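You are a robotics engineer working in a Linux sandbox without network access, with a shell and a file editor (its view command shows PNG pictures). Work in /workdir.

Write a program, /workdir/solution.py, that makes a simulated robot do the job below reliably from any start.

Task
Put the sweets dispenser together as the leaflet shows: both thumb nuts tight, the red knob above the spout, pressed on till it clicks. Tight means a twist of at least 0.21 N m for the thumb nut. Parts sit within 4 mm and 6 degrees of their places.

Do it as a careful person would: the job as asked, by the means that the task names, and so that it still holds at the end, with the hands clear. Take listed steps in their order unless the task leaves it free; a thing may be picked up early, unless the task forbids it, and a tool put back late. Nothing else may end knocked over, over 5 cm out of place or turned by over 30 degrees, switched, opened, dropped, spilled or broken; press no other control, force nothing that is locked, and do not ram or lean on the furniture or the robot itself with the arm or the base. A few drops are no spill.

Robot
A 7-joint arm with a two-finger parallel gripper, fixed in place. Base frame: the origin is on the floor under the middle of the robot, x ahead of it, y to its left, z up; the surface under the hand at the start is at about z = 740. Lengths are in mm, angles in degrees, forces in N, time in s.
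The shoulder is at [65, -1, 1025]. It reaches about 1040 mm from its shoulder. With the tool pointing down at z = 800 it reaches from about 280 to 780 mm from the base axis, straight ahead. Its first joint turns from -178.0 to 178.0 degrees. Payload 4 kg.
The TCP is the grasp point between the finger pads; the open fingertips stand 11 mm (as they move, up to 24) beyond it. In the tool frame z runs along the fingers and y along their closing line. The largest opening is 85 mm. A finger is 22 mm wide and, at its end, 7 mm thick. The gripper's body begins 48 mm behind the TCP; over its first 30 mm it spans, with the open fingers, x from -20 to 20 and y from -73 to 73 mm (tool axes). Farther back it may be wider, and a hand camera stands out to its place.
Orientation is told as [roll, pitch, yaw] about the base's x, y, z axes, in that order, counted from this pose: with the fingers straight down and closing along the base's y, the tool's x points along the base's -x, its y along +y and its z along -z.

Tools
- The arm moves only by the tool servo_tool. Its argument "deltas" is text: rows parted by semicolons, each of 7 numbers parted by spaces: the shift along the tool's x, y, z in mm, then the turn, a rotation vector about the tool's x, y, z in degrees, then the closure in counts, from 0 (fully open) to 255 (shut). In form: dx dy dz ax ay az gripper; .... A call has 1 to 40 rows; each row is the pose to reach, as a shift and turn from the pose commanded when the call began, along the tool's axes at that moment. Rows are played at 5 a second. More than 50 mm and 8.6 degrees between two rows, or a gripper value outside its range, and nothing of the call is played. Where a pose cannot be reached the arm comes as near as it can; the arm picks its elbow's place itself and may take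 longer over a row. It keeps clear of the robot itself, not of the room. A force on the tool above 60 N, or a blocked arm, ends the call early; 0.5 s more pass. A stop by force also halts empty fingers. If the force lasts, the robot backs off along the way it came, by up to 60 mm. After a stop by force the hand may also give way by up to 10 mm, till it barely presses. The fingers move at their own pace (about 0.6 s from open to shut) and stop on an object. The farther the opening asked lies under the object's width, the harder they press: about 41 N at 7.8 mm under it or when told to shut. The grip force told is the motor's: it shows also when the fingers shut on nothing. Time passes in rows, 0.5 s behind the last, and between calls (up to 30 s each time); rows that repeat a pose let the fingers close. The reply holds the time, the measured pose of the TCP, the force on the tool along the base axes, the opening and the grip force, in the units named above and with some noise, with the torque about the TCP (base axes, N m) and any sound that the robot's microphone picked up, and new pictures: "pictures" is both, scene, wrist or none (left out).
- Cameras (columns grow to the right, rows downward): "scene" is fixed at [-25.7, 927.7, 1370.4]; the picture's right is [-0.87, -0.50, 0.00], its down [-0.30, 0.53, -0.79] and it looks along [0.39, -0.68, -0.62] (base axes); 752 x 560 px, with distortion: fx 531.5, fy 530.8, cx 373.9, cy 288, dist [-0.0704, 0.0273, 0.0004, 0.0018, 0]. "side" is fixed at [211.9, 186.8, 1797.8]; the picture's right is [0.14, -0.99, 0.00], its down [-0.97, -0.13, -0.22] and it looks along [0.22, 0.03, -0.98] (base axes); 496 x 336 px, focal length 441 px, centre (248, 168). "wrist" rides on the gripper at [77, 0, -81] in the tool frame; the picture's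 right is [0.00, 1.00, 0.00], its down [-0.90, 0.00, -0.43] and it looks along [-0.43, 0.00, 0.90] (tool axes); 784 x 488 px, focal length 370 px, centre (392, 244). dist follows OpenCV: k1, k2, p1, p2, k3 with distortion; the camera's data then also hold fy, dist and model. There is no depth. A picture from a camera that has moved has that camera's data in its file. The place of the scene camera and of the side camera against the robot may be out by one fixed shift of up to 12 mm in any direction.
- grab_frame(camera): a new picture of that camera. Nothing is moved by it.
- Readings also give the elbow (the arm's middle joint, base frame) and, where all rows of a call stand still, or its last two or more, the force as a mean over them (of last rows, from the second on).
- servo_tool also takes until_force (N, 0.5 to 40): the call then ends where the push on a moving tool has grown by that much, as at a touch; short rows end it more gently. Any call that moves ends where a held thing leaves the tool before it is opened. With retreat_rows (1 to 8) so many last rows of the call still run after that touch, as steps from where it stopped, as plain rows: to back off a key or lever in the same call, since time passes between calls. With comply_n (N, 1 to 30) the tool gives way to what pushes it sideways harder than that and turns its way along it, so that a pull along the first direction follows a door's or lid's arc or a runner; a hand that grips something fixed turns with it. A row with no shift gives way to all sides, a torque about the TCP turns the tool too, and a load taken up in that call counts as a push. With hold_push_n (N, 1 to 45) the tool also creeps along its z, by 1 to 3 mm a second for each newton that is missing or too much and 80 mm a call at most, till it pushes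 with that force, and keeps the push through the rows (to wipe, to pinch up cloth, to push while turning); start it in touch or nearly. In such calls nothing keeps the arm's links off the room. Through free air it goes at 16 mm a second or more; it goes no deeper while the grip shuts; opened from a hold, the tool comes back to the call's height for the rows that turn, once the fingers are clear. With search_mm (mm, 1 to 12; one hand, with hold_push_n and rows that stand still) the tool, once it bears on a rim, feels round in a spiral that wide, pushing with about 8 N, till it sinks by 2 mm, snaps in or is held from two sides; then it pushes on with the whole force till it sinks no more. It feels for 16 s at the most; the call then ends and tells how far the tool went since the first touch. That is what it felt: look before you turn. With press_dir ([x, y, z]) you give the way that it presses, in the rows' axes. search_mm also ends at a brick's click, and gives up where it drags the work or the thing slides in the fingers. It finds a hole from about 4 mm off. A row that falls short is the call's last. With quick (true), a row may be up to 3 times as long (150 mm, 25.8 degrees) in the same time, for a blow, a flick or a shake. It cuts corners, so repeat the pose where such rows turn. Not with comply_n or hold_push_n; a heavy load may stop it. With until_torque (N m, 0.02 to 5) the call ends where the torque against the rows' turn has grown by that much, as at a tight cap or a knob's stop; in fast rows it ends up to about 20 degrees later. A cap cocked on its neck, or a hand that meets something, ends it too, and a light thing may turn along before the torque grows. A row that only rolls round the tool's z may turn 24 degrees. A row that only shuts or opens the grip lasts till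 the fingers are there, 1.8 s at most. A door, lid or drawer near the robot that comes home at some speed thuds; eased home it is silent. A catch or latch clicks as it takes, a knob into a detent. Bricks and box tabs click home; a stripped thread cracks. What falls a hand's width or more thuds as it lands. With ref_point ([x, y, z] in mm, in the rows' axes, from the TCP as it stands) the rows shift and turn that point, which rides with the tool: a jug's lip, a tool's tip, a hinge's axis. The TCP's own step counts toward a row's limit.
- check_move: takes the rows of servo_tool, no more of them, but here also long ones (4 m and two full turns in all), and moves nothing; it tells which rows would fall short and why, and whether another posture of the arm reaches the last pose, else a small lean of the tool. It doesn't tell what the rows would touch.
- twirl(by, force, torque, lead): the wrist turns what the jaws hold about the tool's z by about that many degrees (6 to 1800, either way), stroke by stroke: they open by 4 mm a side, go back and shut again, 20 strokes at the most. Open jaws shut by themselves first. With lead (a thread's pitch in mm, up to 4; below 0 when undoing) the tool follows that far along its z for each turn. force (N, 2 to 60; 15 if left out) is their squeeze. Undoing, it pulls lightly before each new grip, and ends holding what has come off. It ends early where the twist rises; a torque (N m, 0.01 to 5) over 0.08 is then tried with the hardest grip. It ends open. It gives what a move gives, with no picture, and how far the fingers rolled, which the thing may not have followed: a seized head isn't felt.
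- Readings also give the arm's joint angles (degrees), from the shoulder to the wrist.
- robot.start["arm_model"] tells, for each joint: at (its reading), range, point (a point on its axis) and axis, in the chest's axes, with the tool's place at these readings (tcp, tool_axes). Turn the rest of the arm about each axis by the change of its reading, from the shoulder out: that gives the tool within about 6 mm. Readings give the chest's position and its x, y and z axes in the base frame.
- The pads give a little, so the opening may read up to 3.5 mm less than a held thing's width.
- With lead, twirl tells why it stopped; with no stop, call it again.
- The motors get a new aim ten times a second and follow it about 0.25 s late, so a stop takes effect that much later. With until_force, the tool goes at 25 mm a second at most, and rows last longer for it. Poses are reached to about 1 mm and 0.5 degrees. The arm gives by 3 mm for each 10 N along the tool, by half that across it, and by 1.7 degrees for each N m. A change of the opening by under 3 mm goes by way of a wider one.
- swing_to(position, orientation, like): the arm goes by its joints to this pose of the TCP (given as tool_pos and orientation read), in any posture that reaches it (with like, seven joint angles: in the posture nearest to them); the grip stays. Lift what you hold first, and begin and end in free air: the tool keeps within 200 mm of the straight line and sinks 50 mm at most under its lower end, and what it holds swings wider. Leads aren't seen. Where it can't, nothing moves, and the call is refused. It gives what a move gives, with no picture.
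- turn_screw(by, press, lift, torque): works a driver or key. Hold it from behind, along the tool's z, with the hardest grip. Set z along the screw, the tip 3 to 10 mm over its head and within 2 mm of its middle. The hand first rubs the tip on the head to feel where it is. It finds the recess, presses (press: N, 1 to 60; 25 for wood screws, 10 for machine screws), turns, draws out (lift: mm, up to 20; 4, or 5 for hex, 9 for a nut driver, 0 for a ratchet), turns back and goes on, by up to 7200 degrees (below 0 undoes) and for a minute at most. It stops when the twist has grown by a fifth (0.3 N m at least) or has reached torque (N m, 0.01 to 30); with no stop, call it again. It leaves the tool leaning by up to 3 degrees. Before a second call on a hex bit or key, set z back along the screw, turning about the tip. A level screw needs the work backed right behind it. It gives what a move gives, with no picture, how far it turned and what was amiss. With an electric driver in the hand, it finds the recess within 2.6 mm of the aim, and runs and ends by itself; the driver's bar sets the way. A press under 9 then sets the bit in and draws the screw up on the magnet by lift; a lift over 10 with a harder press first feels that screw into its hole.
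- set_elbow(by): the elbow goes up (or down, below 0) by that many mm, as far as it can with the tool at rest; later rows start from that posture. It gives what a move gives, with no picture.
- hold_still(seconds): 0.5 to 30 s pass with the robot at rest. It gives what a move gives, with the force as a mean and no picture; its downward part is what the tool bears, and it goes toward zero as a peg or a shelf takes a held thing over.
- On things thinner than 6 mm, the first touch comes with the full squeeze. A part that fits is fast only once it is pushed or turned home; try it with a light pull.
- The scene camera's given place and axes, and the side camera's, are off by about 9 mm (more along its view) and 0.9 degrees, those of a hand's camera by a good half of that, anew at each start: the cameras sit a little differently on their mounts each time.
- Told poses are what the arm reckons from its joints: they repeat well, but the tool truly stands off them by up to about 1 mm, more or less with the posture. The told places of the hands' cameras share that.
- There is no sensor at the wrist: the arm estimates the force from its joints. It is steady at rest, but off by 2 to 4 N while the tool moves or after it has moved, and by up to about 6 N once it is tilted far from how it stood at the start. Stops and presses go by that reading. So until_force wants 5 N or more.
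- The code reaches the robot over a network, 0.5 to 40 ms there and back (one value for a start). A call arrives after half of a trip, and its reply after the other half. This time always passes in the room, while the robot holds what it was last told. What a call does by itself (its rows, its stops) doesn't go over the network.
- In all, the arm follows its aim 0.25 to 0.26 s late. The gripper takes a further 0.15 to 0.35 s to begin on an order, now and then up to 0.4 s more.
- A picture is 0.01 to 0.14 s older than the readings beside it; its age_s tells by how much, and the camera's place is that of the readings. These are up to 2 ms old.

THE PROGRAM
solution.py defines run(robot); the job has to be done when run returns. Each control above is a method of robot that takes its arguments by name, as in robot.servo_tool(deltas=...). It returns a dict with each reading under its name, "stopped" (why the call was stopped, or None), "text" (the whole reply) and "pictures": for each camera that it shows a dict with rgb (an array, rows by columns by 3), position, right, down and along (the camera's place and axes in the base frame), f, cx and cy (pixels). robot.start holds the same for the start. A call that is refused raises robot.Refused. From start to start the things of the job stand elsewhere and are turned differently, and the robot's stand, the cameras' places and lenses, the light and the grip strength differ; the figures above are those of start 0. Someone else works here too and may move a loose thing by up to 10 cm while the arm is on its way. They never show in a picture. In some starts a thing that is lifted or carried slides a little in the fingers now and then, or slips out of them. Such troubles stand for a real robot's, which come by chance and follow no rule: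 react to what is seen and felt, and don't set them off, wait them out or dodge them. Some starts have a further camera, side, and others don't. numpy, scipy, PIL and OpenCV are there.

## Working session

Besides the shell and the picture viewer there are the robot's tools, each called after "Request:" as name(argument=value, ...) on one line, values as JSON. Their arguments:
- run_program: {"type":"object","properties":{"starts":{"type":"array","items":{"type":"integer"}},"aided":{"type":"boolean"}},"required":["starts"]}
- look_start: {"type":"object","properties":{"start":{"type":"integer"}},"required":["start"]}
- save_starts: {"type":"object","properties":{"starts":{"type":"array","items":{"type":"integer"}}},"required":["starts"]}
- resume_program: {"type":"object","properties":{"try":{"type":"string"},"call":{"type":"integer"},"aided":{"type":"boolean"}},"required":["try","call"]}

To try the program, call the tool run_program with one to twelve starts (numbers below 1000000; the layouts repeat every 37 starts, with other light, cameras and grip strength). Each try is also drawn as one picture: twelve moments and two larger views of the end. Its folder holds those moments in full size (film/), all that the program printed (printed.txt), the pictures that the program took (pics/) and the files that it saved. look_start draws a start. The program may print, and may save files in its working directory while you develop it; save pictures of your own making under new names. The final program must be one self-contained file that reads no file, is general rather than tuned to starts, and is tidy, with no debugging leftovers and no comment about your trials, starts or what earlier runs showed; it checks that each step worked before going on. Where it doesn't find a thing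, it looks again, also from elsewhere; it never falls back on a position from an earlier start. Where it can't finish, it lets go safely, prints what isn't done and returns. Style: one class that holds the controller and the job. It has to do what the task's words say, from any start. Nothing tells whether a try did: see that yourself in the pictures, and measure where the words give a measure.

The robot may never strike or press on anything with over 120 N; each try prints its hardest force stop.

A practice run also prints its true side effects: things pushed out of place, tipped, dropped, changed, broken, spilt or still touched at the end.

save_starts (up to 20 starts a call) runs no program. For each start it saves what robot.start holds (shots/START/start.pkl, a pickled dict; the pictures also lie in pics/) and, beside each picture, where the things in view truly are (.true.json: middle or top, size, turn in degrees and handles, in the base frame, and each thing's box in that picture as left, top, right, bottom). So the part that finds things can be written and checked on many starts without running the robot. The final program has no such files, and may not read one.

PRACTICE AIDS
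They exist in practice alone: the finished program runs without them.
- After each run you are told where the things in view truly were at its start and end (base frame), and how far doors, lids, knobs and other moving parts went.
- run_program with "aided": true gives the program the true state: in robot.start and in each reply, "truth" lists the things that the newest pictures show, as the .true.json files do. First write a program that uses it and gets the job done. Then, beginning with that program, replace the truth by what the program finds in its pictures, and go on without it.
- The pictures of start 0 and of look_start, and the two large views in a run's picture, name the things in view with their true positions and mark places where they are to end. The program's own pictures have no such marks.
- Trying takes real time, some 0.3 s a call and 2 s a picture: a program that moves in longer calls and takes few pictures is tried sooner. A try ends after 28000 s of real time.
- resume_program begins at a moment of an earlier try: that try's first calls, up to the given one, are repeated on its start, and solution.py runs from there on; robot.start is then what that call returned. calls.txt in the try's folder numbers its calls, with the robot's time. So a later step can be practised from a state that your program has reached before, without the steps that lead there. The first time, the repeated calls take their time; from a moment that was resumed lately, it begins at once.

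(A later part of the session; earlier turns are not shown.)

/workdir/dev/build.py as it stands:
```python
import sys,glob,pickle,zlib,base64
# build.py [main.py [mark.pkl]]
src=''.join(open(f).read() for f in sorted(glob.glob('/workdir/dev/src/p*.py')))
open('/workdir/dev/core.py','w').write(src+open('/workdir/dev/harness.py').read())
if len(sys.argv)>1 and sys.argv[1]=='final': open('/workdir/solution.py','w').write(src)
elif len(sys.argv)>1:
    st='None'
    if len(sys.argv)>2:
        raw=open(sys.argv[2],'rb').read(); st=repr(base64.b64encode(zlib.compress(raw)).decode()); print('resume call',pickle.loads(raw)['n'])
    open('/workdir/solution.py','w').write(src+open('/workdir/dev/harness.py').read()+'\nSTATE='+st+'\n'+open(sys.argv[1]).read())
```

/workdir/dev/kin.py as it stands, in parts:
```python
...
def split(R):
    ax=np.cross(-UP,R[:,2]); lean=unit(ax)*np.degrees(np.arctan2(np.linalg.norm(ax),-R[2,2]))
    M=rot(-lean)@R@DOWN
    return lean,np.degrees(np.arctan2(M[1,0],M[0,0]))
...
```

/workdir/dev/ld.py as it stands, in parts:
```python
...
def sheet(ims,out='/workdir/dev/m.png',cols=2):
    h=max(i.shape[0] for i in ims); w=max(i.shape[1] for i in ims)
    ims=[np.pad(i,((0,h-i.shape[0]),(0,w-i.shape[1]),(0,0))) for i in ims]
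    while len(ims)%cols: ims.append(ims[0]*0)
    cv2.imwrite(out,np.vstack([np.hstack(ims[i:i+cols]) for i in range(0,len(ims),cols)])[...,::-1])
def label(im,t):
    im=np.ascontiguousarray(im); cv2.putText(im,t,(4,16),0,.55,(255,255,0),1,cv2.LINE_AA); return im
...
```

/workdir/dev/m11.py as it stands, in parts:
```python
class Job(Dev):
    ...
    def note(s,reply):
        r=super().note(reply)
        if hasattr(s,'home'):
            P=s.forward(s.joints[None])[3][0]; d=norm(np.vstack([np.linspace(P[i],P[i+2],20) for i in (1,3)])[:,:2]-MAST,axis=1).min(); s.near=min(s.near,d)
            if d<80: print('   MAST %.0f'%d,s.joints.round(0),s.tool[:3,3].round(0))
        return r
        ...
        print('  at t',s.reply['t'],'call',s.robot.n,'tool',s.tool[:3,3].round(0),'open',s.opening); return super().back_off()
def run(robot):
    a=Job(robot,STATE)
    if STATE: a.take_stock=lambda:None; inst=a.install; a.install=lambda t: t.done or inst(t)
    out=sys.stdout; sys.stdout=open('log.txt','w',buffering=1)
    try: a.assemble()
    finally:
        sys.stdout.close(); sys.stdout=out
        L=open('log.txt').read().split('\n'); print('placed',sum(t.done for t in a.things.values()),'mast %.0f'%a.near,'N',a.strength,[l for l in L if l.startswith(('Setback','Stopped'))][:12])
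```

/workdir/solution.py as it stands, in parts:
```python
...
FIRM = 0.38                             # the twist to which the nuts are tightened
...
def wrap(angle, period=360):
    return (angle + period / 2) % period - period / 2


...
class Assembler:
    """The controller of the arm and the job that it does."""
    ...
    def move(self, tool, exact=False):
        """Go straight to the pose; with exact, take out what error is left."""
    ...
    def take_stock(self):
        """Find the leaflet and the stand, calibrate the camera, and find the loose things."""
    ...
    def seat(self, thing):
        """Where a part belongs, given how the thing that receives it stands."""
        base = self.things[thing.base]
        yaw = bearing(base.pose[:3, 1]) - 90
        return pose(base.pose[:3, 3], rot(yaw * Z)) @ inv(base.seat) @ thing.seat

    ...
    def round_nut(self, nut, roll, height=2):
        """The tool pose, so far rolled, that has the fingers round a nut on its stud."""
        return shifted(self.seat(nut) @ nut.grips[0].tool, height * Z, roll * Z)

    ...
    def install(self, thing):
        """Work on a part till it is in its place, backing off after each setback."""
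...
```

Request:
run_program(starts=[1016,1017,1018,1019,1020,1021], aided=false)

```text
start 1016: the program ran to its end; ended at 1082 s after 524 calls; force stops 0; side effects: none; picture: runs/063_start1016/film.png
truly, at the start (base frame, mm): catch dish middle [523.0, -335.0, 751.0], turned -46.0 degrees; wheel housing middle [365.0, -246.0, 766.0], turned 81.0 degrees; paddle wheel middle [447.0, 168.0, 759.0], turned -41.0 degrees; sweets hopper middle [601.0, 259.0, 797.0], turned -91.0 degrees; hopper baffle middle [471.0, -547.0, 770.0], turned -4.0 degrees; hopper lid middle [619.0, -61.0, 754.0], turned -95.0 degrees; sweets ticket middle [533.0, -441.0, 770.0], turned -86.0 degrees; thumb nut middle [675.0, 77.0, 747.0], turned -35.0 degrees; thumb nut middle [384.0, -382.0, 747.0], turned -70.0 degrees; dispenser knob middle [320.0, -443.0, 752.0], turned -117.0 degrees
truly, at the end (base frame, mm): catch dish middle [423.0, -81.0, 761.0], turned -90.0 degrees; wheel housing middle [521.0, -80.0, 836.0], turned 90.0 degrees; paddle wheel middle [512.0, -80.0, 840.0], turned -90.0 degrees; sweets hopper middle [520.0, -81.0, 921.0], turned 90.0 degrees; hopper baffle middle [521.0, -82.0, 938.0], turned 89.0 degrees; hopper lid middle [520.0, -81.0, 984.0], turned -90.0 degrees; sweets ticket middle [520.0, -80.0, 1007.0], turned -90.0 degrees; thumb nut middle [520.0, 16.0, 876.0], turned 44.0 degrees; thumb nut middle [519.0, -178.0, 876.0], turned -102.0 degrees; dispenser knob middle [474.0, -80.0, 840.0], turned 90.0 degrees; dispenser stand middle [476.0, -80.0, 808.0], turned -90.0 degrees
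The dish is in place.
The housing is in place.
The wheel is in place.
The hopper is in place.
The left nut is in place.
The right nut is in place.
The knob is in place.
The baffle is in place.
The lid is in place.
The ticket is in place.
The dispenser is put together.

start 1017: the program ran to its end; ended at 1525 s after 575 calls; force stops 0; side effects: none; picture: runs/063_start1017/film.png
truly, at the start (base frame, mm): catch dish middle [506.0, -34.0, 751.0], turned 135.0 degrees; wheel housing middle [541.0, 609.0, 766.0], turned 2.0 degrees; paddle wheel middle [472.0, 364.0, 759.0], turned -84.0 degrees; sweets hopper middle [590.0, 421.0, 797.0], turned 81.0 degrees; hopper baffle middle [712.0, -258.0, 770.0], turned 158.0 degrees; hopper lid middle [365.0, 66.0, 754.0], turned -121.0 degrees; sweets ticket middle [401.0, -170.0, 770.0], turned -129.0 degrees; thumb nut middle [357.0, 194.0, 747.0], turned -21.0 degrees; thumb nut middle [349.0, 357.0, 747.0], turned 12.0 degrees; dispenser knob middle [369.0, -90.0, 752.0], turned -67.0 degrees; ticket rest middle [402.0, -171.0, 748.0], turned -129.0 degrees
truly, at the end (base frame, mm): catch dish middle [471.0, 171.0, 761.0], turned -90.0 degrees; wheel housing middle [570.0, 169.0, 836.0], turned -90.0 degrees; paddle wheel middle [562.0, 169.0, 840.0], turned -90.0 degrees; sweets hopper middle [570.0, 169.0, 921.0], turned 90.0 degrees; hopper baffle middle [570.0, 170.0, 938.0], turned 89.0 degrees; hopper lid middle [570.0, 169.0, 984.0], turned -91.0 degrees; sweets ticket middle [570.0, 169.0, 1007.0], turned -90.0 degrees; thumb nut middle [569.0, 72.0, 876.0], turned -155.0 degrees; thumb nut middle [570.0, 266.0, 876.0], turned 58.0 degrees; dispenser knob middle [523.0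, 169.0, 840.0], turned -90.0 degrees; dispenser stand middle [526.0, 170.0, 808.0], turned -90.0 degrees
The dish is in place.
The housing is in place.
The wheel is in place.
The hopper is in place.
The left nut is in place.
The right nut is in place.
The knob is in place.
The baffle is in place.
The lid is in place.
The ticket is in place.
The dispenser is put together.

start 1018: the program ran to its end; ended at 1167 s after 560 calls; force stops 0; side effects: none; picture: runs/063_start1018/film.png
truly, at the start (base frame, mm): catch dish middle [322.0, 5.0, 751.0], turned 143.0 degrees; wheel housing middle [641.0, 65.0, 766.0], turned 145.0 degrees; paddle wheel middle [331.0, 187.0, 759.0], turned -70.0 degrees; sweets hopper middle [559.0, 180.0, 797.0], turned 15.0 degrees; hopper baffle middle [470.0, -240.0, 770.0], turned -111.0 degrees; hopper lid middle [639.0, -64.0, 754.0], turned -93.0 degrees; sweets ticket middle [325.0, -432.0, 770.0], turned -70.0 degrees; thumb nut middle [330.0, -112.0, 747.0], turned 27.0 degrees; thumb nut middle [559.0, -204.0, 747.0], turned -4.0 degrees; dispenser knob middle [596.0, -360.0, 752.0], turned -179.0 degrees; dispenser stand middle [476.0, -30.0, 808.0], turned -90.0 degrees; leaflet middle [803.0, -53.0, 873.0], turned -91.0 degrees
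truly, at the end (base frame, mm): catch dish middle [422.0, -31.0, 761.0], turned -91.0 degrees; wheel housing middle [521.0, -31.0, 836.0], turned 90.0 degrees; paddle wheel middle [512.0, -31.0, 840.0], turned -89.0 degrees; sweets hopper middle [521.0, -31.0, 921.0], turned -90.0 degrees; hopper baffle middle [521.0, -31.0, 938.0], turned -90.0 degrees; hopper lid middle [521.0, -31.0, 984.0], turned -90.0 degrees; sweets ticket middle [521.0, -31.0, 1007.0], turned -90.0 degrees; thumb nut middle [520.0, 67.0, 876.0], turned 138.0 degrees; thumb nut middle [520.0, -127.0, 876.0], turned -73.0 degrees; dispenser knob middle [474.0, -31.0, 840.0], turned 91.0 degrees; dispenser stand middle [477.0, -30.0, 808.0], turned -90.0 degrees; leaflet middle [803.0, -53.0, 873.0], turned -91.0 degrees
The dish is in place.
The housing is in place.
The wheel is in place.
The hopper is in place.
The left nut is in place.
The right nut is in place.
The knob is in place.
The baffle is in place.
The lid is in place.
The ticket is in place.
The dispenser is put together.

start 1019: the program ran to its end; ended at 1134 s after 554 calls; force stops 0; side effects: none; picture: runs/063_start1019/film.png
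truly, at the start (base frame, mm): catch dish middle [743.0, 266.0, 751.0], turned -102.0 degrees; wheel housing middle [226.0, 295.0, 766.0], turned 27.0 degrees; paddle wheel middle [35.0, 538.0, 759.0], turned -32.0 degrees; sweets hopper middle [234.0, 658.0, 797.0], turned -123.0 degrees; hopper baffle middle [632.0, -29.0, 770.0], turned 29.0 degrees; hopper lid middle [546.0, 246.0, 754.0], turned -76.0 degrees; sweets ticket middle [542.0, 69.0, 770.0], turned -28.0 degrees; thumb nut middle [179.0, 481.0, 747.0], turned 5.0 degrees; thumb nut middle [526.0, 446.0, 747.0], turned -157.0 degrees; dispenser knob middle [649.0, 305.0, 752.0], turned 24.0 degrees; dispenser stand middle [358.0, 387.0, 808.0], turned -45.0 degrees; leaflet middle [607.0, 584.0, 873.0], turned -38.0 degrees; ticket rest middle [543.0, 71.0, 748.0], turned -28.0 degrees
truly, at the end (base frame, mm): catch dish middle [320.0, 349.0, 761.0], turned -45.0 degrees; wheel housing middle [389.0, 418.0, 836.0], turned -45.0 degrees; paddle wheel middle [383.0, 412.0, 840.0], turned -45.0 degrees; sweets hopper middle [388.0, 418.0, 921.0], turned -45.0 degrees; hopper baffle middle [388.0, 419.0, 938.0], turned 135.0 degrees; hopper lid middle [389.0, 417.0, 984.0], turned -45.0 degrees; sweets ticket middle [388.0, 416.0, 1007.0], turned 135.0 degrees; thumb nut middle [320.0, 486.0, 876.0], turned 67.0 degrees; thumb nut middle [457.0, 349.0, 876.0], turned 116.0 degrees; dispenser knob middle [356.0, 385.0, 840.0], turned 135.0 degrees; dispenser stand middle [358.0, 387.0, 808.0], turned -45.0 degrees; leaflet middle [607.0, 584.0, 873.0], turned -38.0 degrees
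The dish is in place.
The housing is in place.
The wheel is in place.
The hopper is in place.
The left nut is in place.
The right nut is in place.
The knob is in place.
Setback: the baffle is not where it was.
The baffle is in place.
The lid is in place.
The ticket is in place.
The dispenser is put together.

start 1020: the program ran to its end; ended at 1165 s after 566 calls; force stops 0; side effects: none; picture: runs/063_start1020/film.png
truly, at the start (base frame, mm): catch dish middle [758.0, 339.0, 751.0], turned 82.0 degrees; wheel housing middle [412.0, 549.0, 766.0], turned 22.0 degrees; paddle wheel middle [162.0, 603.0, 759.0], turned -55.0 degrees; sweets hopper middle [180.0, 762.0, 797.0], turned 120.0 degrees; hopper baffle middle [637.0, 176.0, 770.0], turned 15.0 degrees; hopper lid middle [400.0, 248.0, 754.0], turned 57.0 degrees; sweets ticket middle [536.0, 261.0, 770.0], turned -33.0 degrees; thumb nut middle [326.0, 638.0, 747.0], turned -129.0 degrees; thumb nut middle [515.0, 91.0, 747.0], turned 154.0 degrees; dispenser knob middle [378.0, 124.0, 752.0], turned -112.0 degrees; dispenser stand middle [323.0, 422.0, 808.0], turned -45.0 degrees; ticket rest middle [537.0, 263.0, 748.0], turned -33.0 degrees
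truly, at the end (base frame, mm): catch dish middle [284.0, 383.0, 761.0], turned 136.0 degrees; wheel housing middle [354.0, 453.0, 836.0], turned 135.0 degrees; paddle wheel middle [347.0, 447.0, 840.0], turned -45.0 degrees; sweets hopper middle [354.0, 453.0, 921.0], turned 135.0 degrees; hopper baffle middle [354.0, 453.0, 938.0], turned -45.0 degrees; hopper lid middle [354.0, 452.0, 984.0], turned 135.0 degrees; sweets ticket middle [355.0, 451.0, 1007.0], turned 135.0 degrees; thumb nut middle [285.0, 521.0, 876.0], turned -62.0 degrees; thumb nut middle [422.0, 384.0, 876.0], turned 113.0 degrees; dispenser knob middle [320.0, 420.0, 840.0], turned -45.0 degrees; dispenser stand middle [323.0, 422.0, 808.0], turned -45.0 degrees
The dish is in place.
The housing is in place.
The wheel is in place.
The hopper is in place.
The left nut is in place.
The right nut is in place.
The knob is in place.
The baffle is in place.
The lid is in place.
The ticket is in place.
The dispenser is put together.

start 1021: the program ran to its end; ended at 1815 s after 757 calls; force stops 0; side effects: none; picture: runs/063_start1021/film.png
truly, at the start (base frame, mm): catch dish middle [352.0, -119.0, 751.0], turned -140.0 degrees; wheel housing middle [512.0, 300.0, 766.0], turned 50.0 degrees; paddle wheel middle [436.0, 420.0, 759.0], turned -83.0 degrees; sweets hopper middle [631.0, 63.0, 797.0], turned 90.0 degrees; hopper baffle middle [626.0, -343.0, 770.0], turned 68.0 degrees; hopper lid middle [463.0, -191.0, 754.0], turned -96.0 degrees; sweets ticket middle [343.0, -235.0, 770.0], turned -126.0 degrees; thumb nut middle [302.0, 32.0, 747.0], turned 152.0 degrees; thumb nut middle [307.0, -35.0, 747.0], turned 85.0 degrees; dispenser knob middle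 [485.0, -348.0, 752.0], turned 7.0 degrees; dispenser stand middle [477.0, 70.0, 808.0], turned -90.0 degrees
truly, at the end (base frame, mm): catch dish middle [422.0, 70.0, 761.0], turned 89.0 degrees; wheel housing middle [521.0, 70.0, 836.0], turned 90.0 degrees; paddle wheel middle [512.0, 70.0, 840.0], turned -90.0 degrees; sweets hopper middle [520.0, 70.0, 921.0], turned 90.0 degrees; hopper baffle middle [520.0, 70.0, 938.0], turned 90.0 degrees; hopper lid middle [520.0, 70.0, 984.0], turned 90.0 degrees; sweets ticket middle [520.0, 70.0, 1007.0], turned 90.0 degrees; thumb nut middle [520.0, 167.0, 876.0], turned -156.0 degrees; thumb nut middle [520.0, -27.0, 876.0], turned 28.0 degrees; dispenser knob middle [474.0, 70.0, 840.0], turned -90.0 degrees; dispenser stand middle [477.0, 69.0, 808.0], turned -90.0 degrees; leaflet middle [788.0, 145.0, 873.0], turned -90.0 degrees
The dish is in place.
The housing is in place.
The wheel is in place.
The hopper is in place.
The left nut is in place.
The right nut is in place.
The knob is in place.
The baffle is in place.
The lid is in place.
The ticket is in place.
The dispenser is put together.
```

Request:
run_program(starts=[1022,1023,1024,1025,1026,1027], aided=false)

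```text
start 1022: the program ran to its end; ended at 1139 s after 552 calls; force stops 0; side effects: none; picture: runs/064_start1022/film.png
truly, at the start (base frame, mm): catch dish middle [514.0, 118.0, 751.0], turned 23.0 degrees; wheel housing middle [82.0, 478.0, 766.0], turned 135.0 degrees; paddle wheel middle [112.0, 569.0, 759.0], turned 12.0 degrees; sweets hopper middle [204.0, 735.0, 797.0], turned -138.0 degrees; hopper baffle middle [641.0, 174.0, 770.0], turned -163.0 degrees; hopper lid middle [567.0, 406.0, 754.0], turned -37.0 degrees; sweets ticket middle [546.0, 257.0, 770.0], turned -37.0 degrees; thumb nut middle [260.0, 295.0, 747.0], turned -68.0 degrees; thumb nut middle [453.0, 506.0, 747.0], turned -126.0 degrees; dispenser knob middle [760.0, 260.0, 752.0], turned 115.0 degrees; dispenser stand middle [323.0, 422.0, 808.0], turned -45.0 degrees; ticket rest middle [547.0, 259.0, 748.0], turned -37.0 degrees; leaflet middle [572.0, 633.0, 873.0], turned -47.0 degrees
truly, at the end (base frame, mm): catch dish middle [284.0, 383.0, 761.0], turned 135.0 degrees; wheel housing middle [354.0, 453.0, 836.0], turned 135.0 degrees; paddle wheel middle [348.0, 448.0, 840.0], turned -45.0 degrees; sweets hopper middle [354.0, 453.0, 921.0], turned -45.0 degrees; hopper baffle middle [354.0, 454.0, 938.0], turned -45.0 degrees; hopper lid middle [354.0, 454.0, 984.0], turned 135.0 degrees; sweets ticket middle [354.0, 454.0, 1007.0], turned 135.0 degrees; thumb nut middle [422.0, 384.0, 876.0], turned 178.0 degrees; thumb nut middle [285.0, 521.0, 876.0], turned -55.0 degrees; dispenser knob middle [320.0, 421.0, 840.0], turned -45.0 degrees; dispenser stand middle [323.0, 422.0, 808.0], turned -45.0 degrees; leaflet middle [572.0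, 633.0, 873.0], turned -47.0 degrees
Setback: the dish is not where it was.
The dish is in place.
The housing is in place.
The wheel is in place.
The hopper is in place.
The left nut is in place.
The right nut is in place.
The knob is in place.
The baffle is in place.
The lid is in place.
The ticket is in place.
The dispenser is put together.

start 1023: the program ran to its end; ended at 1882 s after 747 calls; force stops 0; side effects: none; picture: runs/064_start1023/film.png
truly, at the start (base frame, mm): catch dish middle [162.0, 356.0, 751.0], turned -116.0 degrees; wheel housing middle [50.0, 505.0, 766.0], turned -46.0 degrees; paddle wheel middle [-10.0, 613.0, 759.0], turned -38.0 degrees; sweets hopper middle [164.0, 727.0, 797.0], turned 56.0 degrees; hopper baffle middle [720.0, 267.0, 770.0], turned 126.0 degrees; hopper lid middle [389.0, 265.0, 754.0], turned -116.0 degrees; sweets ticket middle [467.0, 108.0, 770.0], turned -9.0 degrees; thumb nut middle [-61.0, 547.0, 747.0], turned -13.0 degrees; thumb nut middle [502.0, 398.0, 747.0], turned -11.0 degrees; dispenser knob middle [590.0, 148.0, 752.0], turned -100.0 degrees; dispenser stand middle [287.0, 457.0, 808.0], turned -45.0 degrees
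truly, at the end (base frame, mm): catch dish middle [248.0, 418.0, 761.0], turned -45.0 degrees; wheel housing middle [318.0, 488.0, 836.0], turned -45.0 degrees; paddle wheel middle [312.0, 482.0, 840.0], turned -45.0 degrees; sweets hopper middle [318.0, 488.0, 921.0], turned 135.0 degrees; hopper baffle middle [319.0, 488.0, 938.0], turned 135.0 degrees; hopper lid middle [318.0, 486.0, 984.0], turned -45.0 degrees; sweets ticket middle [318.0, 486.0, 1007.0], turned 134.0 degrees; thumb nut middle [250.0, 556.0, 876.0], turned -9.0 degrees; thumb nut middle [386.0, 418.0, 876.0], turned -96.0 degrees; dispenser knob middle [285.0, 455.0, 840.0], turned -45.0 degrees; dispenser stand middle [287.0, 457.0, 808.0], turned -45.0 degrees; leaflet middle [587.0, 612.0, 873.0], turned -49.0 degrees
The dish is in place.
The housing is in place.
The wheel is in place.
The hopper is in place.
The left nut is in place.
The right nut is in place.
Setback: the knob is not where it was.
The knob is in place.
The baffle is in place.
The lid is in place.
The ticket is in place.
The dispenser is put together.

start 1024: the program ran to its end; ended at 1655 s after 659 calls; force stops 0; side effects: none; picture: runs/064_start1024/film.png
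truly, at the start (base frame, mm): catch dish middle [450.0, 296.0, 751.0], turned -45.0 degrees; wheel housing middle [-12.0, 680.0, 766.0], turned -55.0 degrees; paddle wheel middle [102.0, 644.0, 759.0], turned -48.0 degrees; sweets hopper middle [200.0, 741.0, 797.0], turned 138.0 degrees; hopper baffle middle [736.0, 197.0, 770.0], turned -88.0 degrees; hopper lid middle [594.0, 421.0, 754.0], turned -38.0 degrees; sweets ticket middle [571.0, 114.0, 770.0], turned -27.0 degrees; thumb nut middle [45.0, 532.0, 747.0], turned 63.0 degrees; thumb nut middle [475.0, 121.0, 747.0], turned -60.0 degrees; dispenser knob middle [594.0, 225.0, 752.0], turned -119.0 degrees; dispenser stand middle [358.0, 457.0, 808.0], turned -45.0 degrees; ticket rest middle [572.0, 116.0, 748.0], turned -27.0 degrees
truly, at the end (base frame, mm): catch dish middle [319.0, 418.0, 761.0], turned 134.0 degrees; wheel housing middle [389.0, 487.0, 836.0], turned -45.0 degrees; paddle wheel middle [383.0, 482.0, 840.0], turned -46.0 degrees; sweets hopper middle [389.0, 487.0, 921.0], turned 134.0 degrees; hopper baffle middle [389.0, 487.0, 938.0], turned -46.0 degrees; hopper lid middle [388.0, 487.0, 984.0], turned 134.0 degrees; sweets ticket middle [388.0, 487.0, 1007.0], turned 134.0 degrees; thumb nut middle [321.0, 556.0, 876.0], turned 108.0 degrees; thumb nut middle [457.0, 418.0, 876.0], turned -120.0 degrees; dispenser knob middle [356.0, 455.0, 840.0], turned 134.0 degrees; dispenser stand middle [358.0, 456.0, 808.0], turned -45.0 degrees; leaflet middle [627.0, 650.0, 873.0], turned -37.0 degrees
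The dish is in place.
Setback: the housing is not where it was.
The housing is in place.
The wheel is in place.
The hopper is in place.
The left nut is in place.
The right nut is in place.
The knob is in place.
The baffle is in place.
The lid is in place.
The ticket is in place.
The dispenser is put together.

start 1025: the program ran to its end; ended at 1468 s after 774 calls; force stops 0; side effects: none; picture: runs/064_start1025/film.png
truly, at the start (base frame, mm): catch dish middle [460.0, 262.0, 751.0], turned -131.0 degrees; wheel housing middle [225.0, 316.0, 766.0], turned 30.0 degrees; paddle wheel middle [72.0, 584.0, 759.0], turned -28.0 degrees; sweets hopper middle [235.0, 720.0, 797.0], turned 131.0 degrees; hopper baffle middle [700.0, 135.0, 770.0], turned -29.0 degrees; hopper lid middle [552.0, 379.0, 754.0], turned -178.0 degrees; sweets ticket middle [516.0, 60.0, 770.0], turned -73.0 degrees; thumb nut middle [66.0, 712.0, 747.0], turned 39.0 degrees; thumb nut middle [471.0, 143.0, 747.0], turned -39.0 degrees; dispenser knob middle [302.0, 256.0, 752.0], turned 161.0 degrees; dispenser stand middle [323.0, 422.0, 808.0], turned -45.0 degrees
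truly, at the end (base frame, mm): catch dish middle [284.0, 383.0, 761.0], turned -45.0 degrees; wheel housing middle [354.0, 453.0, 836.0], turned -45.0 degrees; paddle wheel middle [348.0, 447.0, 840.0], turned -46.0 degrees; sweets hopper middle [354.0, 454.0, 921.0], turned -45.0 degrees; hopper baffle middle [353.0, 454.0, 938.0], turned -45.0 degrees; hopper lid middle [353.0, 454.0, 984.0], turned -45.0 degrees; sweets ticket middle [354.0, 455.0, 1007.0], turned 135.0 degrees; thumb nut middle [285.0, 521.0, 876.0], turned 73.0 degrees; thumb nut middle [422.0, 384.0, 876.0], turned -123.0 degrees; dispenser knob middle [321.0, 420.0, 840.0], turned -46.0 degrees; dispenser stand middle [323.0, 422.0, 808.0], turned -45.0 degrees; leaflet middle [563.0, 683.0, 873.0], turned -47.0 degrees
The dish is in place.
The housing is in place.
The wheel is in place.
Setback: the hopper slipped out of the fingers.
The hopper is in place.
The left nut is in place.
Setback: the right nut slipped out of the fingers.
The right nut is in place.
The knob is in place.
The baffle is in place.
The lid is in place.
The ticket is in place.
The dispenser is put together.

start 1026: the program ran to its end; ended at 1129 s after 540 calls; force stops 0; side effects: none; picture: runs/064_start1026/film.png
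truly, at the start (base frame, mm): catch dish middle [612.0, 350.0, 751.0], turned 39.0 degrees; wheel housing middle [295.0, 623.0, 766.0], turned 24.0 degrees; paddle wheel middle [178.0, 550.0, 759.0], turned -48.0 degrees; sweets hopper middle [470.0, 564.0, 797.0], turned 135.0 degrees; hopper baffle middle [565.0, 110.0, 770.0], turned -63.0 degrees; hopper lid middle [761.0, 281.0, 754.0], turned -40.0 degrees; sweets ticket middle [665.0, 187.0, 770.0], turned -28.0 degrees; thumb nut middle [263.0, 304.0, 747.0], turned 159.0 degrees; thumb nut middle [120.0, 421.0, 747.0], turned -156.0 degrees; dispenser knob middle [534.0, 231.0, 752.0], turned -98.0 degrees; dispenser stand middle [393.0, 422.0, 808.0], turned -45.0 degrees; ticket rest middle [665.0, 189.0, 748.0], turned -28.0 degrees
truly, at the end (base frame, mm): catch dish middle [356.0, 384.0, 761.0], turned 135.0 degrees; wheel housing middle [425.0, 454.0, 836.0], turned -44.0 degrees; paddle wheel middle [419.0, 448.0, 840.0], turned -44.0 degrees; sweets hopper middle [424.0, 454.0, 921.0], turned 136.0 degrees; hopper baffle middle [424.0, 454.0, 938.0], turned -44.0 degrees; hopper lid middle [425.0, 453.0, 984.0], turned 136.0 degrees; sweets ticket middle [424.0, 452.0, 1007.0], turned 135.0 degrees; thumb nut middle [494.0, 386.0, 876.0], turned 45.0 degrees; thumb nut middle [355.0, 521.0, 876.0], turned -112.0 degrees; dispenser knob middle [393.0, 420.0, 840.0], turned 136.0 degrees; dispenser stand middle [394.0, 422.0, 808.0], turned -44.0 degrees
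The dish is in place.
The housing is in place.
The wheel is in place.
The hopper is in place.
The left nut is in place.
The right nut is in place.
The knob is in place.
The baffle is in place.
The lid is in place.
The ticket is in place.
The dispenser is put together.

start 1027: the program ran to its end; ended at 1931 s after 805 calls; force stops 0; side effects: none; picture: runs/064_start1027/film.png
truly, at the start (base frame, mm): catch dish middle [245.0, 366.0, 751.0], turned -39.0 degrees; wheel housing middle [186.0, 488.0, 766.0], turned 13.0 degrees; paddle wheel middle [170.0, 635.0, 759.0], turned -41.0 degrees; sweets hopper middle [301.0, 693.0, 797.0], turned 127.0 degrees; hopper baffle middle [721.0, 119.0, 770.0], turned 21.0 degrees; hopper lid middle [713.0, 403.0, 754.0], turned -111.0 degrees; sweets ticket middle [604.0, 147.0, 770.0], turned -23.0 degrees; thumb nut middle [298.0, 574.0, 747.0], turned -64.0 degrees; thumb nut middle [574.0, 279.0, 747.0], turned 138.0 degrees; dispenser knob middle [431.0, 167.0, 752.0], turned -104.0 degrees; ticket rest middle [605.0, 148.0, 748.0], turned -23.0 degrees
truly, at the end (base frame, mm): catch dish middle [355.0, 383.0, 761.0], turned -45.0 degrees; wheel housing middle [425.0, 452.0, 836.0], turned -45.0 degrees; paddle wheel middle [419.0, 446.0, 840.0], turned -46.0 degrees; sweets hopper middle [424.0, 452.0, 921.0], turned 134.0 degrees; hopper baffle middle [424.0, 452.0, 938.0], turned 134.0 degrees; hopper lid middle [423.0, 452.0, 984.0], turned -45.0 degrees; sweets ticket middle [422.0, 453.0, 1007.0], turned 135.0 degrees; thumb nut middle [356.0, 521.0, 876.0], turned -28.0 degrees; thumb nut middle [492.0, 383.0, 876.0], turned 57.0 degrees; dispenser knob middle [391.0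, 419.0, 840.0], turned 134.0 degrees; dispenser stand middle [393.0, 421.0, 808.0], turned -45.0 degrees; leaflet middle [537.0, 735.0, 873.0], turned -40.0 degrees
The dish is in place.
The housing is in place.
The wheel is in place.
The hopper is in place.
The left nut is in place.
The right nut is in place.
Setback: the knob slipped out of the fingers.
Setback: the knob slipped out of the fingers.
The knob is in place.
Setback: the baffle slipped out of the fingers.
The baffle is in place.
The lid is in place.
The ticket is in place.
The dispenser is put together.
```

```bash
cd /workdir/dev
cp -r src src_final; cp ../solution.py ../dev/solution_064.py; cmp ../solution.py ../runs/064_start1027/solution.py && echo same
for d in ../runs/06[34]_*; do python3 - "$d" <<'E'
import sys
d=sys.argv[1]; L=[l.split() for l in open(d+'/calls.txt') if l.strip()]
idx=[int(l[0]) for l in L if l[-1]=='twirl']; groups=[[idx[0]]]
for i in idx[1:]:
    if i-groups[-1][-1]>6: groups.append([])
    groups[-1].append(i)
print(d[8:],'twirls per nut',[len(g) for g in groups],[l.strip() for l in open(d+'/printed.txt') if 'Setback' in l])
E
done
python3 - <<'E'
from ld import *
ims=[]
for d in sorted(glob.glob('/workdir/runs/06[34]_*')):
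    f=sorted(glob.glob(d+'/film/11_*.png'))[0]; im=cv2.imread(f)[...,::-1]
    ims.append(label(cv2.resize(im,(500,372),interpolation=cv2.INTER_AREA),d[-4:]))
sheet(ims,cols=4)
E
```

```text
same
063_start1016 twirls per nut [10, 9] []
063_start1017 twirls per nut [22, 22] []
063_start1018 twirls per nut [15, 14] []
063_start1019 twirls per nut [9, 9] ['Setback: the baffle is not where it was.']
063_start1020 twirls per nut [10, 11] []
063_start1021 twirls per nut [40, 40] []
064_start1022 twirls per nut [10, 10] ['Setback: the dish is not where it was.']
064_start1023 twirls per nut [39, 39] ['Setback: the knob is not where it was.']
064_start1024 twirls per nut [32, 32] ['Setback: the housing is not where it was.']
064_start1025 twirls per nut [9, 9] ['Setback: the hopper slipped out of the fingers.', 'Setback: the right nut slipped out of the fingers.']
064_start1026 twirls per nut [10, 10] []
064_start1027 twirls per nut [41, 41] ['Setback: the knob slipped out of the fingers.', 'Setback: the knob slipped out of the fingers.', 'Setback: the baffle slipped out of the fingers.']
```

View /workdir/dev/m.png

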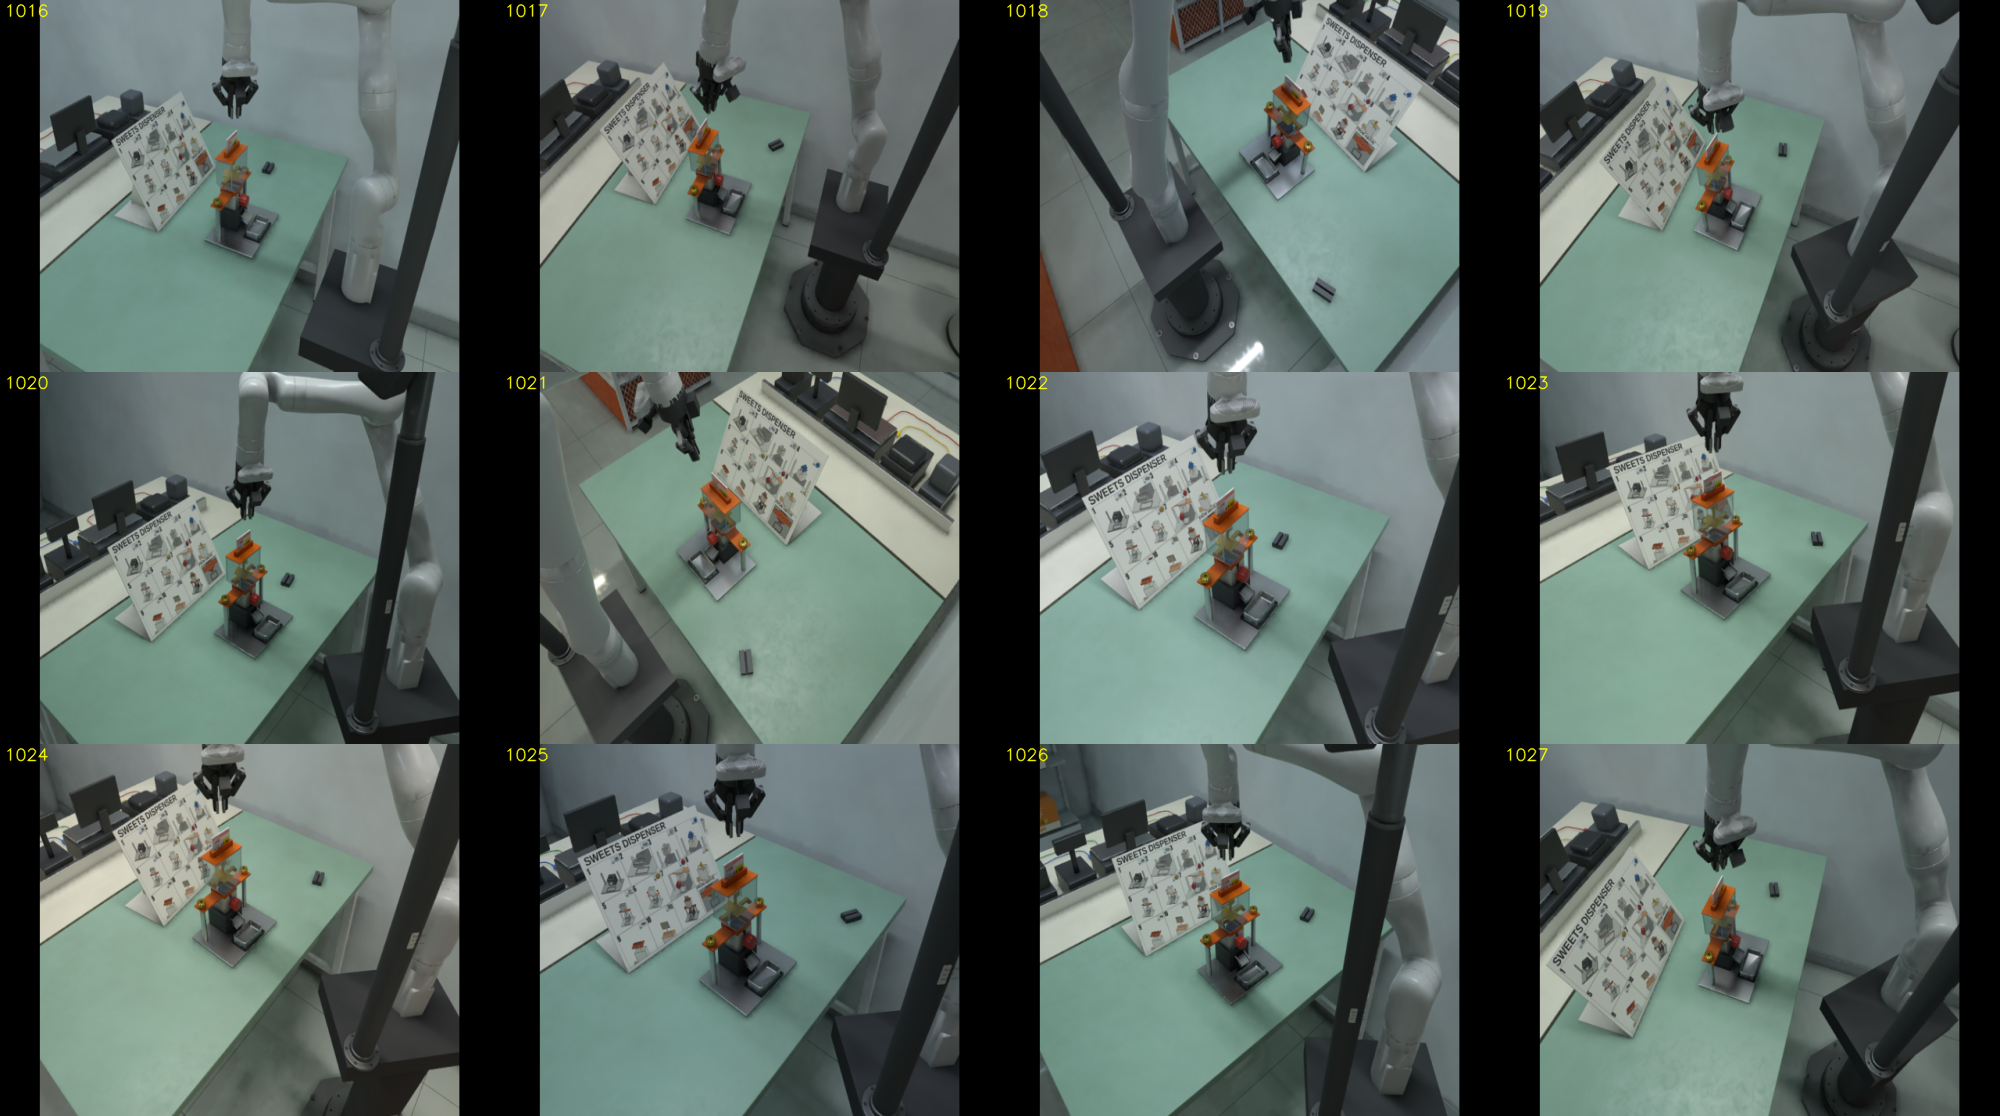

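```bash
cd /workdir/dev; python3 - <<'E'
s=open('m11.py').read()
s=s[:s.index('def run(robot)')]+'''class Gauge(Job):
    """Practice only: logs each nut's true turn past the point where a light grip no longer turns it."""
    def dump(s,*a,**k): s.shots+=1
    def show(s,*a,**k): pass
    def yaw(s,nut):
        s.robot.grab_frame(camera='wrist'); p=s.seat(nut)[:3,3]
        T=[t for t in s.robot.truth if t['name']=='thumb nut' and norm(np.array(t['centre'])[:2]-p[:2])<15]
        return T[0]['yaw'] if T else float('nan')
    def twist(s,nut,torque):
        if s.zero is None:
            y=s.yaw(nut); seq=[]
            for k in range(14):
                s.move(s.round_nut(nut,30)); s.note(s.robot.twirl(by=60,force=5*36/s.strength,lead=1)); z=s.yaw(nut); seq.append(round(wrap(y-z))); y=z
                if abs(seq[-1])<3 and k: break
            s.zero=y; s.out.append('%s N %.1f light %s:'%(nut.name,s.strength,seq))
            if s.strength>30:
                for t in (.14,.14,.18,.18,.21,.21,.21,.24,.24,.3,.3):
                    r=Assembler.twist(s,nut,t); s.out.append('%.2f%s%d'%(t,'!' if r else '.',wrap(s.zero-s.yaw(nut))))
                s.out.append('|')
        r=Assembler.twist(s,nut,torque); s.k+=1
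        if torque!=FIRM or s.k%6==0 or s.strength>30: s.out.append('%.2f%s%d'%(torque,'!' if r else '.',wrap(s.zero-s.yaw(nut))))
        return r
    def tighten(s,nut):
        s.zero=None; s.k=0; Assembler.tighten(s,nut); s.out.append('END %d\\n'%wrap(s.zero-s.yaw(nut)))
    def assemble(s):
        s.out=[]; s.take_stock()
        for name in ('housing','hopper','left nut','right nut'): s.install(s.things[name])
def run(robot):
    a=Gauge(robot,STATE)
    out=sys.stdout; sys.stdout=open('log.txt','w',buffering=1)
    try: a.assemble()
    finally:
        sys.stdout.close(); sys.stdout=out; print(' '.join(a.out))
'''
open('m17.py','w').write(s)
E
python3 build.py m17.py; python3 -m py_compile ../solution.py
```

```text
(no output)
```

Request:
run_program(starts=[1019,1027,1021], aided=true)

```text
start 1019: the program ran to its end; ended at 1273 s after 388 calls; force stops 0; side effects: none; picture: runs/065_start1019/film.png
truly, at the start (base frame, mm): catch dish middle [743.0, 266.0, 751.0], turned -102.0 degrees; wheel housing middle [226.0, 295.0, 766.0], turned 27.0 degrees; paddle wheel middle [35.0, 538.0, 759.0], turned -32.0 degrees; sweets hopper middle [234.0, 658.0, 797.0], turned -123.0 degrees; hopper baffle middle [632.0, -29.0, 770.0], turned 29.0 degrees; hopper lid middle [546.0, 246.0, 754.0], turned -76.0 degrees; sweets ticket middle [542.0, 69.0, 770.0], turned -28.0 degrees; thumb nut middle [179.0, 481.0, 747.0], turned 5.0 degrees; thumb nut middle [526.0, 446.0, 747.0], turned -157.0 degrees; dispenser knob middle [649.0, 305.0, 752.0], turned 24.0 degrees; dispenser stand middle [358.0, 387.0, 808.0], turned -45.0 degrees; leaflet middle [607.0, 584.0, 873.0], turned -38.0 degrees; ticket rest middle [543.0, 71.0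, 748.0], turned -28.0 degrees
truly, at the end (base frame, mm): catch dish middle [743.0, 266.0, 751.0], turned -102.0 degrees; wheel housing middle [388.0, 416.0, 836.0], turned -46.0 degrees; paddle wheel middle [35.0, 538.0, 759.0], turned -32.0 degrees; sweets hopper middle [388.0, 416.0, 921.0], turned -45.0 degrees; hopper baffle middle [632.0, -29.0, 770.0], turned 29.0 degrees; hopper lid middle [546.0, 246.0, 754.0], turned -76.0 degrees; sweets ticket middle [542.0, 69.0, 770.0], turned -28.0 degrees; thumb nut middle [321.0, 485.0, 876.0], turned 67.0 degrees; thumb nut middle [457.0, 346.0, 876.0], turned 116.0 degrees; dispenser knob middle [649.0, 305.0, 752.0], turned 24.0 degrees; dispenser stand middle [358.0, 385.0, 808.0], turned -45.0 degrees; leaflet middle [607.0, 584.0, 873.0], turned -38.0 degrees; ticket rest middle [543.0, 71.0, 748.0], turned -28.0 degrees
left nut N 43.3 light [60, 60, 53, 5, 4, -3, 12, 1]: 0.14!0 0.14!0 0.18!0 0.18!0 0.21!0 0.21!0 0.21!0 0.24!-1 0.24!-1 0.30!-1 0.30!-1 | 0.14!-1 0.14!-1 0.38!0 0.38!1 0.38!1 0.38!2 0.24!2 END 2
 right nut N 42.8 light [60, 60, 47, 13, 1]: 0.14!-1 0.14!-2 0.18!-2 0.18!-3 0.21!-3 0.21!-3 0.21!-2 0.24!-3 0.24!-4 0.30!-3 0.30!-2 | 0.14!-3 0.14!-4 0.38!0 0.38!0 0.38!-1 0.38!-1 0.24!-1 END -1

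start 1027: the program ran to its end; ended at 1420 s after 451 calls; force stops 0; side effects: none; picture: runs/065_start1027/film.png
truly, at the start (base frame, mm): catch dish middle [245.0, 366.0, 751.0], turned -39.0 degrees; wheel housing middle [186.0, 488.0, 766.0], turned 13.0 degrees; paddle wheel middle [170.0, 635.0, 759.0], turned -41.0 degrees; sweets hopper middle [301.0, 693.0, 797.0], turned 127.0 degrees; hopper baffle middle [721.0, 119.0, 770.0], turned 21.0 degrees; hopper lid middle [713.0, 403.0, 754.0], turned -111.0 degrees; sweets ticket middle [604.0, 147.0, 770.0], turned -23.0 degrees; thumb nut middle [298.0, 574.0, 747.0], turned -64.0 degrees; thumb nut middle [574.0, 279.0, 747.0], turned 138.0 degrees; dispenser knob middle [431.0, 167.0, 752.0], turned -104.0 degrees; ticket rest middle [605.0, 148.0, 748.0], turned -23.0 degrees
truly, at the end (base frame, mm): catch dish middle [245.0, 366.0, 751.0], turned -39.0 degrees; wheel housing middle [424.0, 452.0, 836.0], turned -46.0 degrees; paddle wheel middle [170.0, 635.0, 759.0], turned -41.0 degrees; sweets hopper middle [425.0, 452.0, 921.0], turned 135.0 degrees; hopper baffle middle [721.0, 119.0, 770.0], turned 21.0 degrees; hopper lid middle [713.0, 403.0, 754.0], turned -111.0 degrees; sweets ticket middle [604.0, 147.0, 770.0], turned -23.0 degrees; thumb nut middle [356.0, 521.0, 876.0], turned 11.0 degrees; thumb nut middle [492.0, 383.0, 876.0], turned 60.0 degrees; dispenser knob middle [431.0, 167.0, 752.0], turned -104.0 degrees; dispenser stand middle [393.0, 421.0, 808.0], turned -45.0 degrees; ticket rest middle [605.0, 148.0, 748.0], turned -23.0 degrees; leaflet middle [537.0, 735.0, 873.0], turned -40.0 degrees
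left nut N 21.0 light [59, 60, 60, 59, 59, 11, 0]: 0.14!0 0.14!0 0.38.2 0.38.3 0.38.5 0.38.6 0.38.7 0.38.8 0.17!8 END 8
 right nut N 22.0 light [60, 59, 60, 59, 60, 18, 1]: 0.14!0 0.14!0 0.38.2 0.38.4 0.38.6 0.38.8 0.38.10 0.18!10 END 10

start 1021: the program ran to its end; ended at 1581 s after 495 calls; force stops 0; side effects: none; picture: runs/065_start1021/film.png
truly, at the start (base frame, mm): catch dish middle [352.0, -119.0, 751.0], turned -140.0 degrees; wheel housing middle [512.0, 300.0, 766.0], turned 50.0 degrees; paddle wheel middle [436.0, 420.0, 759.0], turned -83.0 degrees; sweets hopper middle [631.0, 63.0, 797.0], turned 90.0 degrees; hopper baffle middle [626.0, -343.0, 770.0], turned 68.0 degrees; hopper lid middle [463.0, -191.0, 754.0], turned -96.0 degrees; sweets ticket middle [343.0, -235.0, 770.0], turned -126.0 degrees; thumb nut middle [302.0, 32.0, 747.0], turned 152.0 degrees; thumb nut middle [307.0, -35.0, 747.0], turned 85.0 degrees; dispenser knob middle [485.0, -348.0, 752.0], turned 7.0 degrees; dispenser stand middle [477.0, 70.0, 808.0], turned -90.0 degrees
truly, at the end (base frame, mm): catch dish middle [352.0, -119.0, 751.0], turned -140.0 degrees; wheel housing middle [519.0, 69.0, 836.0], turned 90.0 degrees; paddle wheel middle [436.0, 420.0, 759.0], turned -83.0 degrees; sweets hopper middle [519.0, 70.0, 921.0], turned 90.0 degrees; hopper baffle middle [626.0, -343.0, 770.0], turned 68.0 degrees; hopper lid middle [463.0, -191.0, 754.0], turned -96.0 degrees; sweets ticket middle [343.0, -235.0, 770.0], turned -126.0 degrees; thumb nut middle [519.0, 166.0, 876.0], turned -143.0 degrees; thumb nut middle [519.0, -28.0, 876.0], turned 40.0 degrees; dispenser knob middle [485.0, -348.0, 752.0], turned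 7.0 degrees; dispenser stand middle [476.0, 69.0, 808.0], turned -90.0 degrees; leaflet middle [788.0, 145.0, 873.0], turned -90.0 degrees; ticket rest middle [344.0, -236.0, 748.0], turned -126.0 degrees
left nut N 21.5 light [59, 60, 60, 59, 60, 29, 0]: 0.14!1 0.14!1 0.38.2 0.38.4 0.38.5 0.38.6 0.38.7 0.17!8 END 8
 right nut N 21.5 light [60, 59, 60, 60, 59, 24, 1]: 0.14!0 0.14!0 0.38.3 0.38.5 0.38.6 0.38.7 0.38.8 0.17!9 END 9
```

```bash
cd /workdir; cp dev/solution_064.py solution.py; cmp solution.py runs/064_start1027/solution.py && echo restored
```

```text
restored
```

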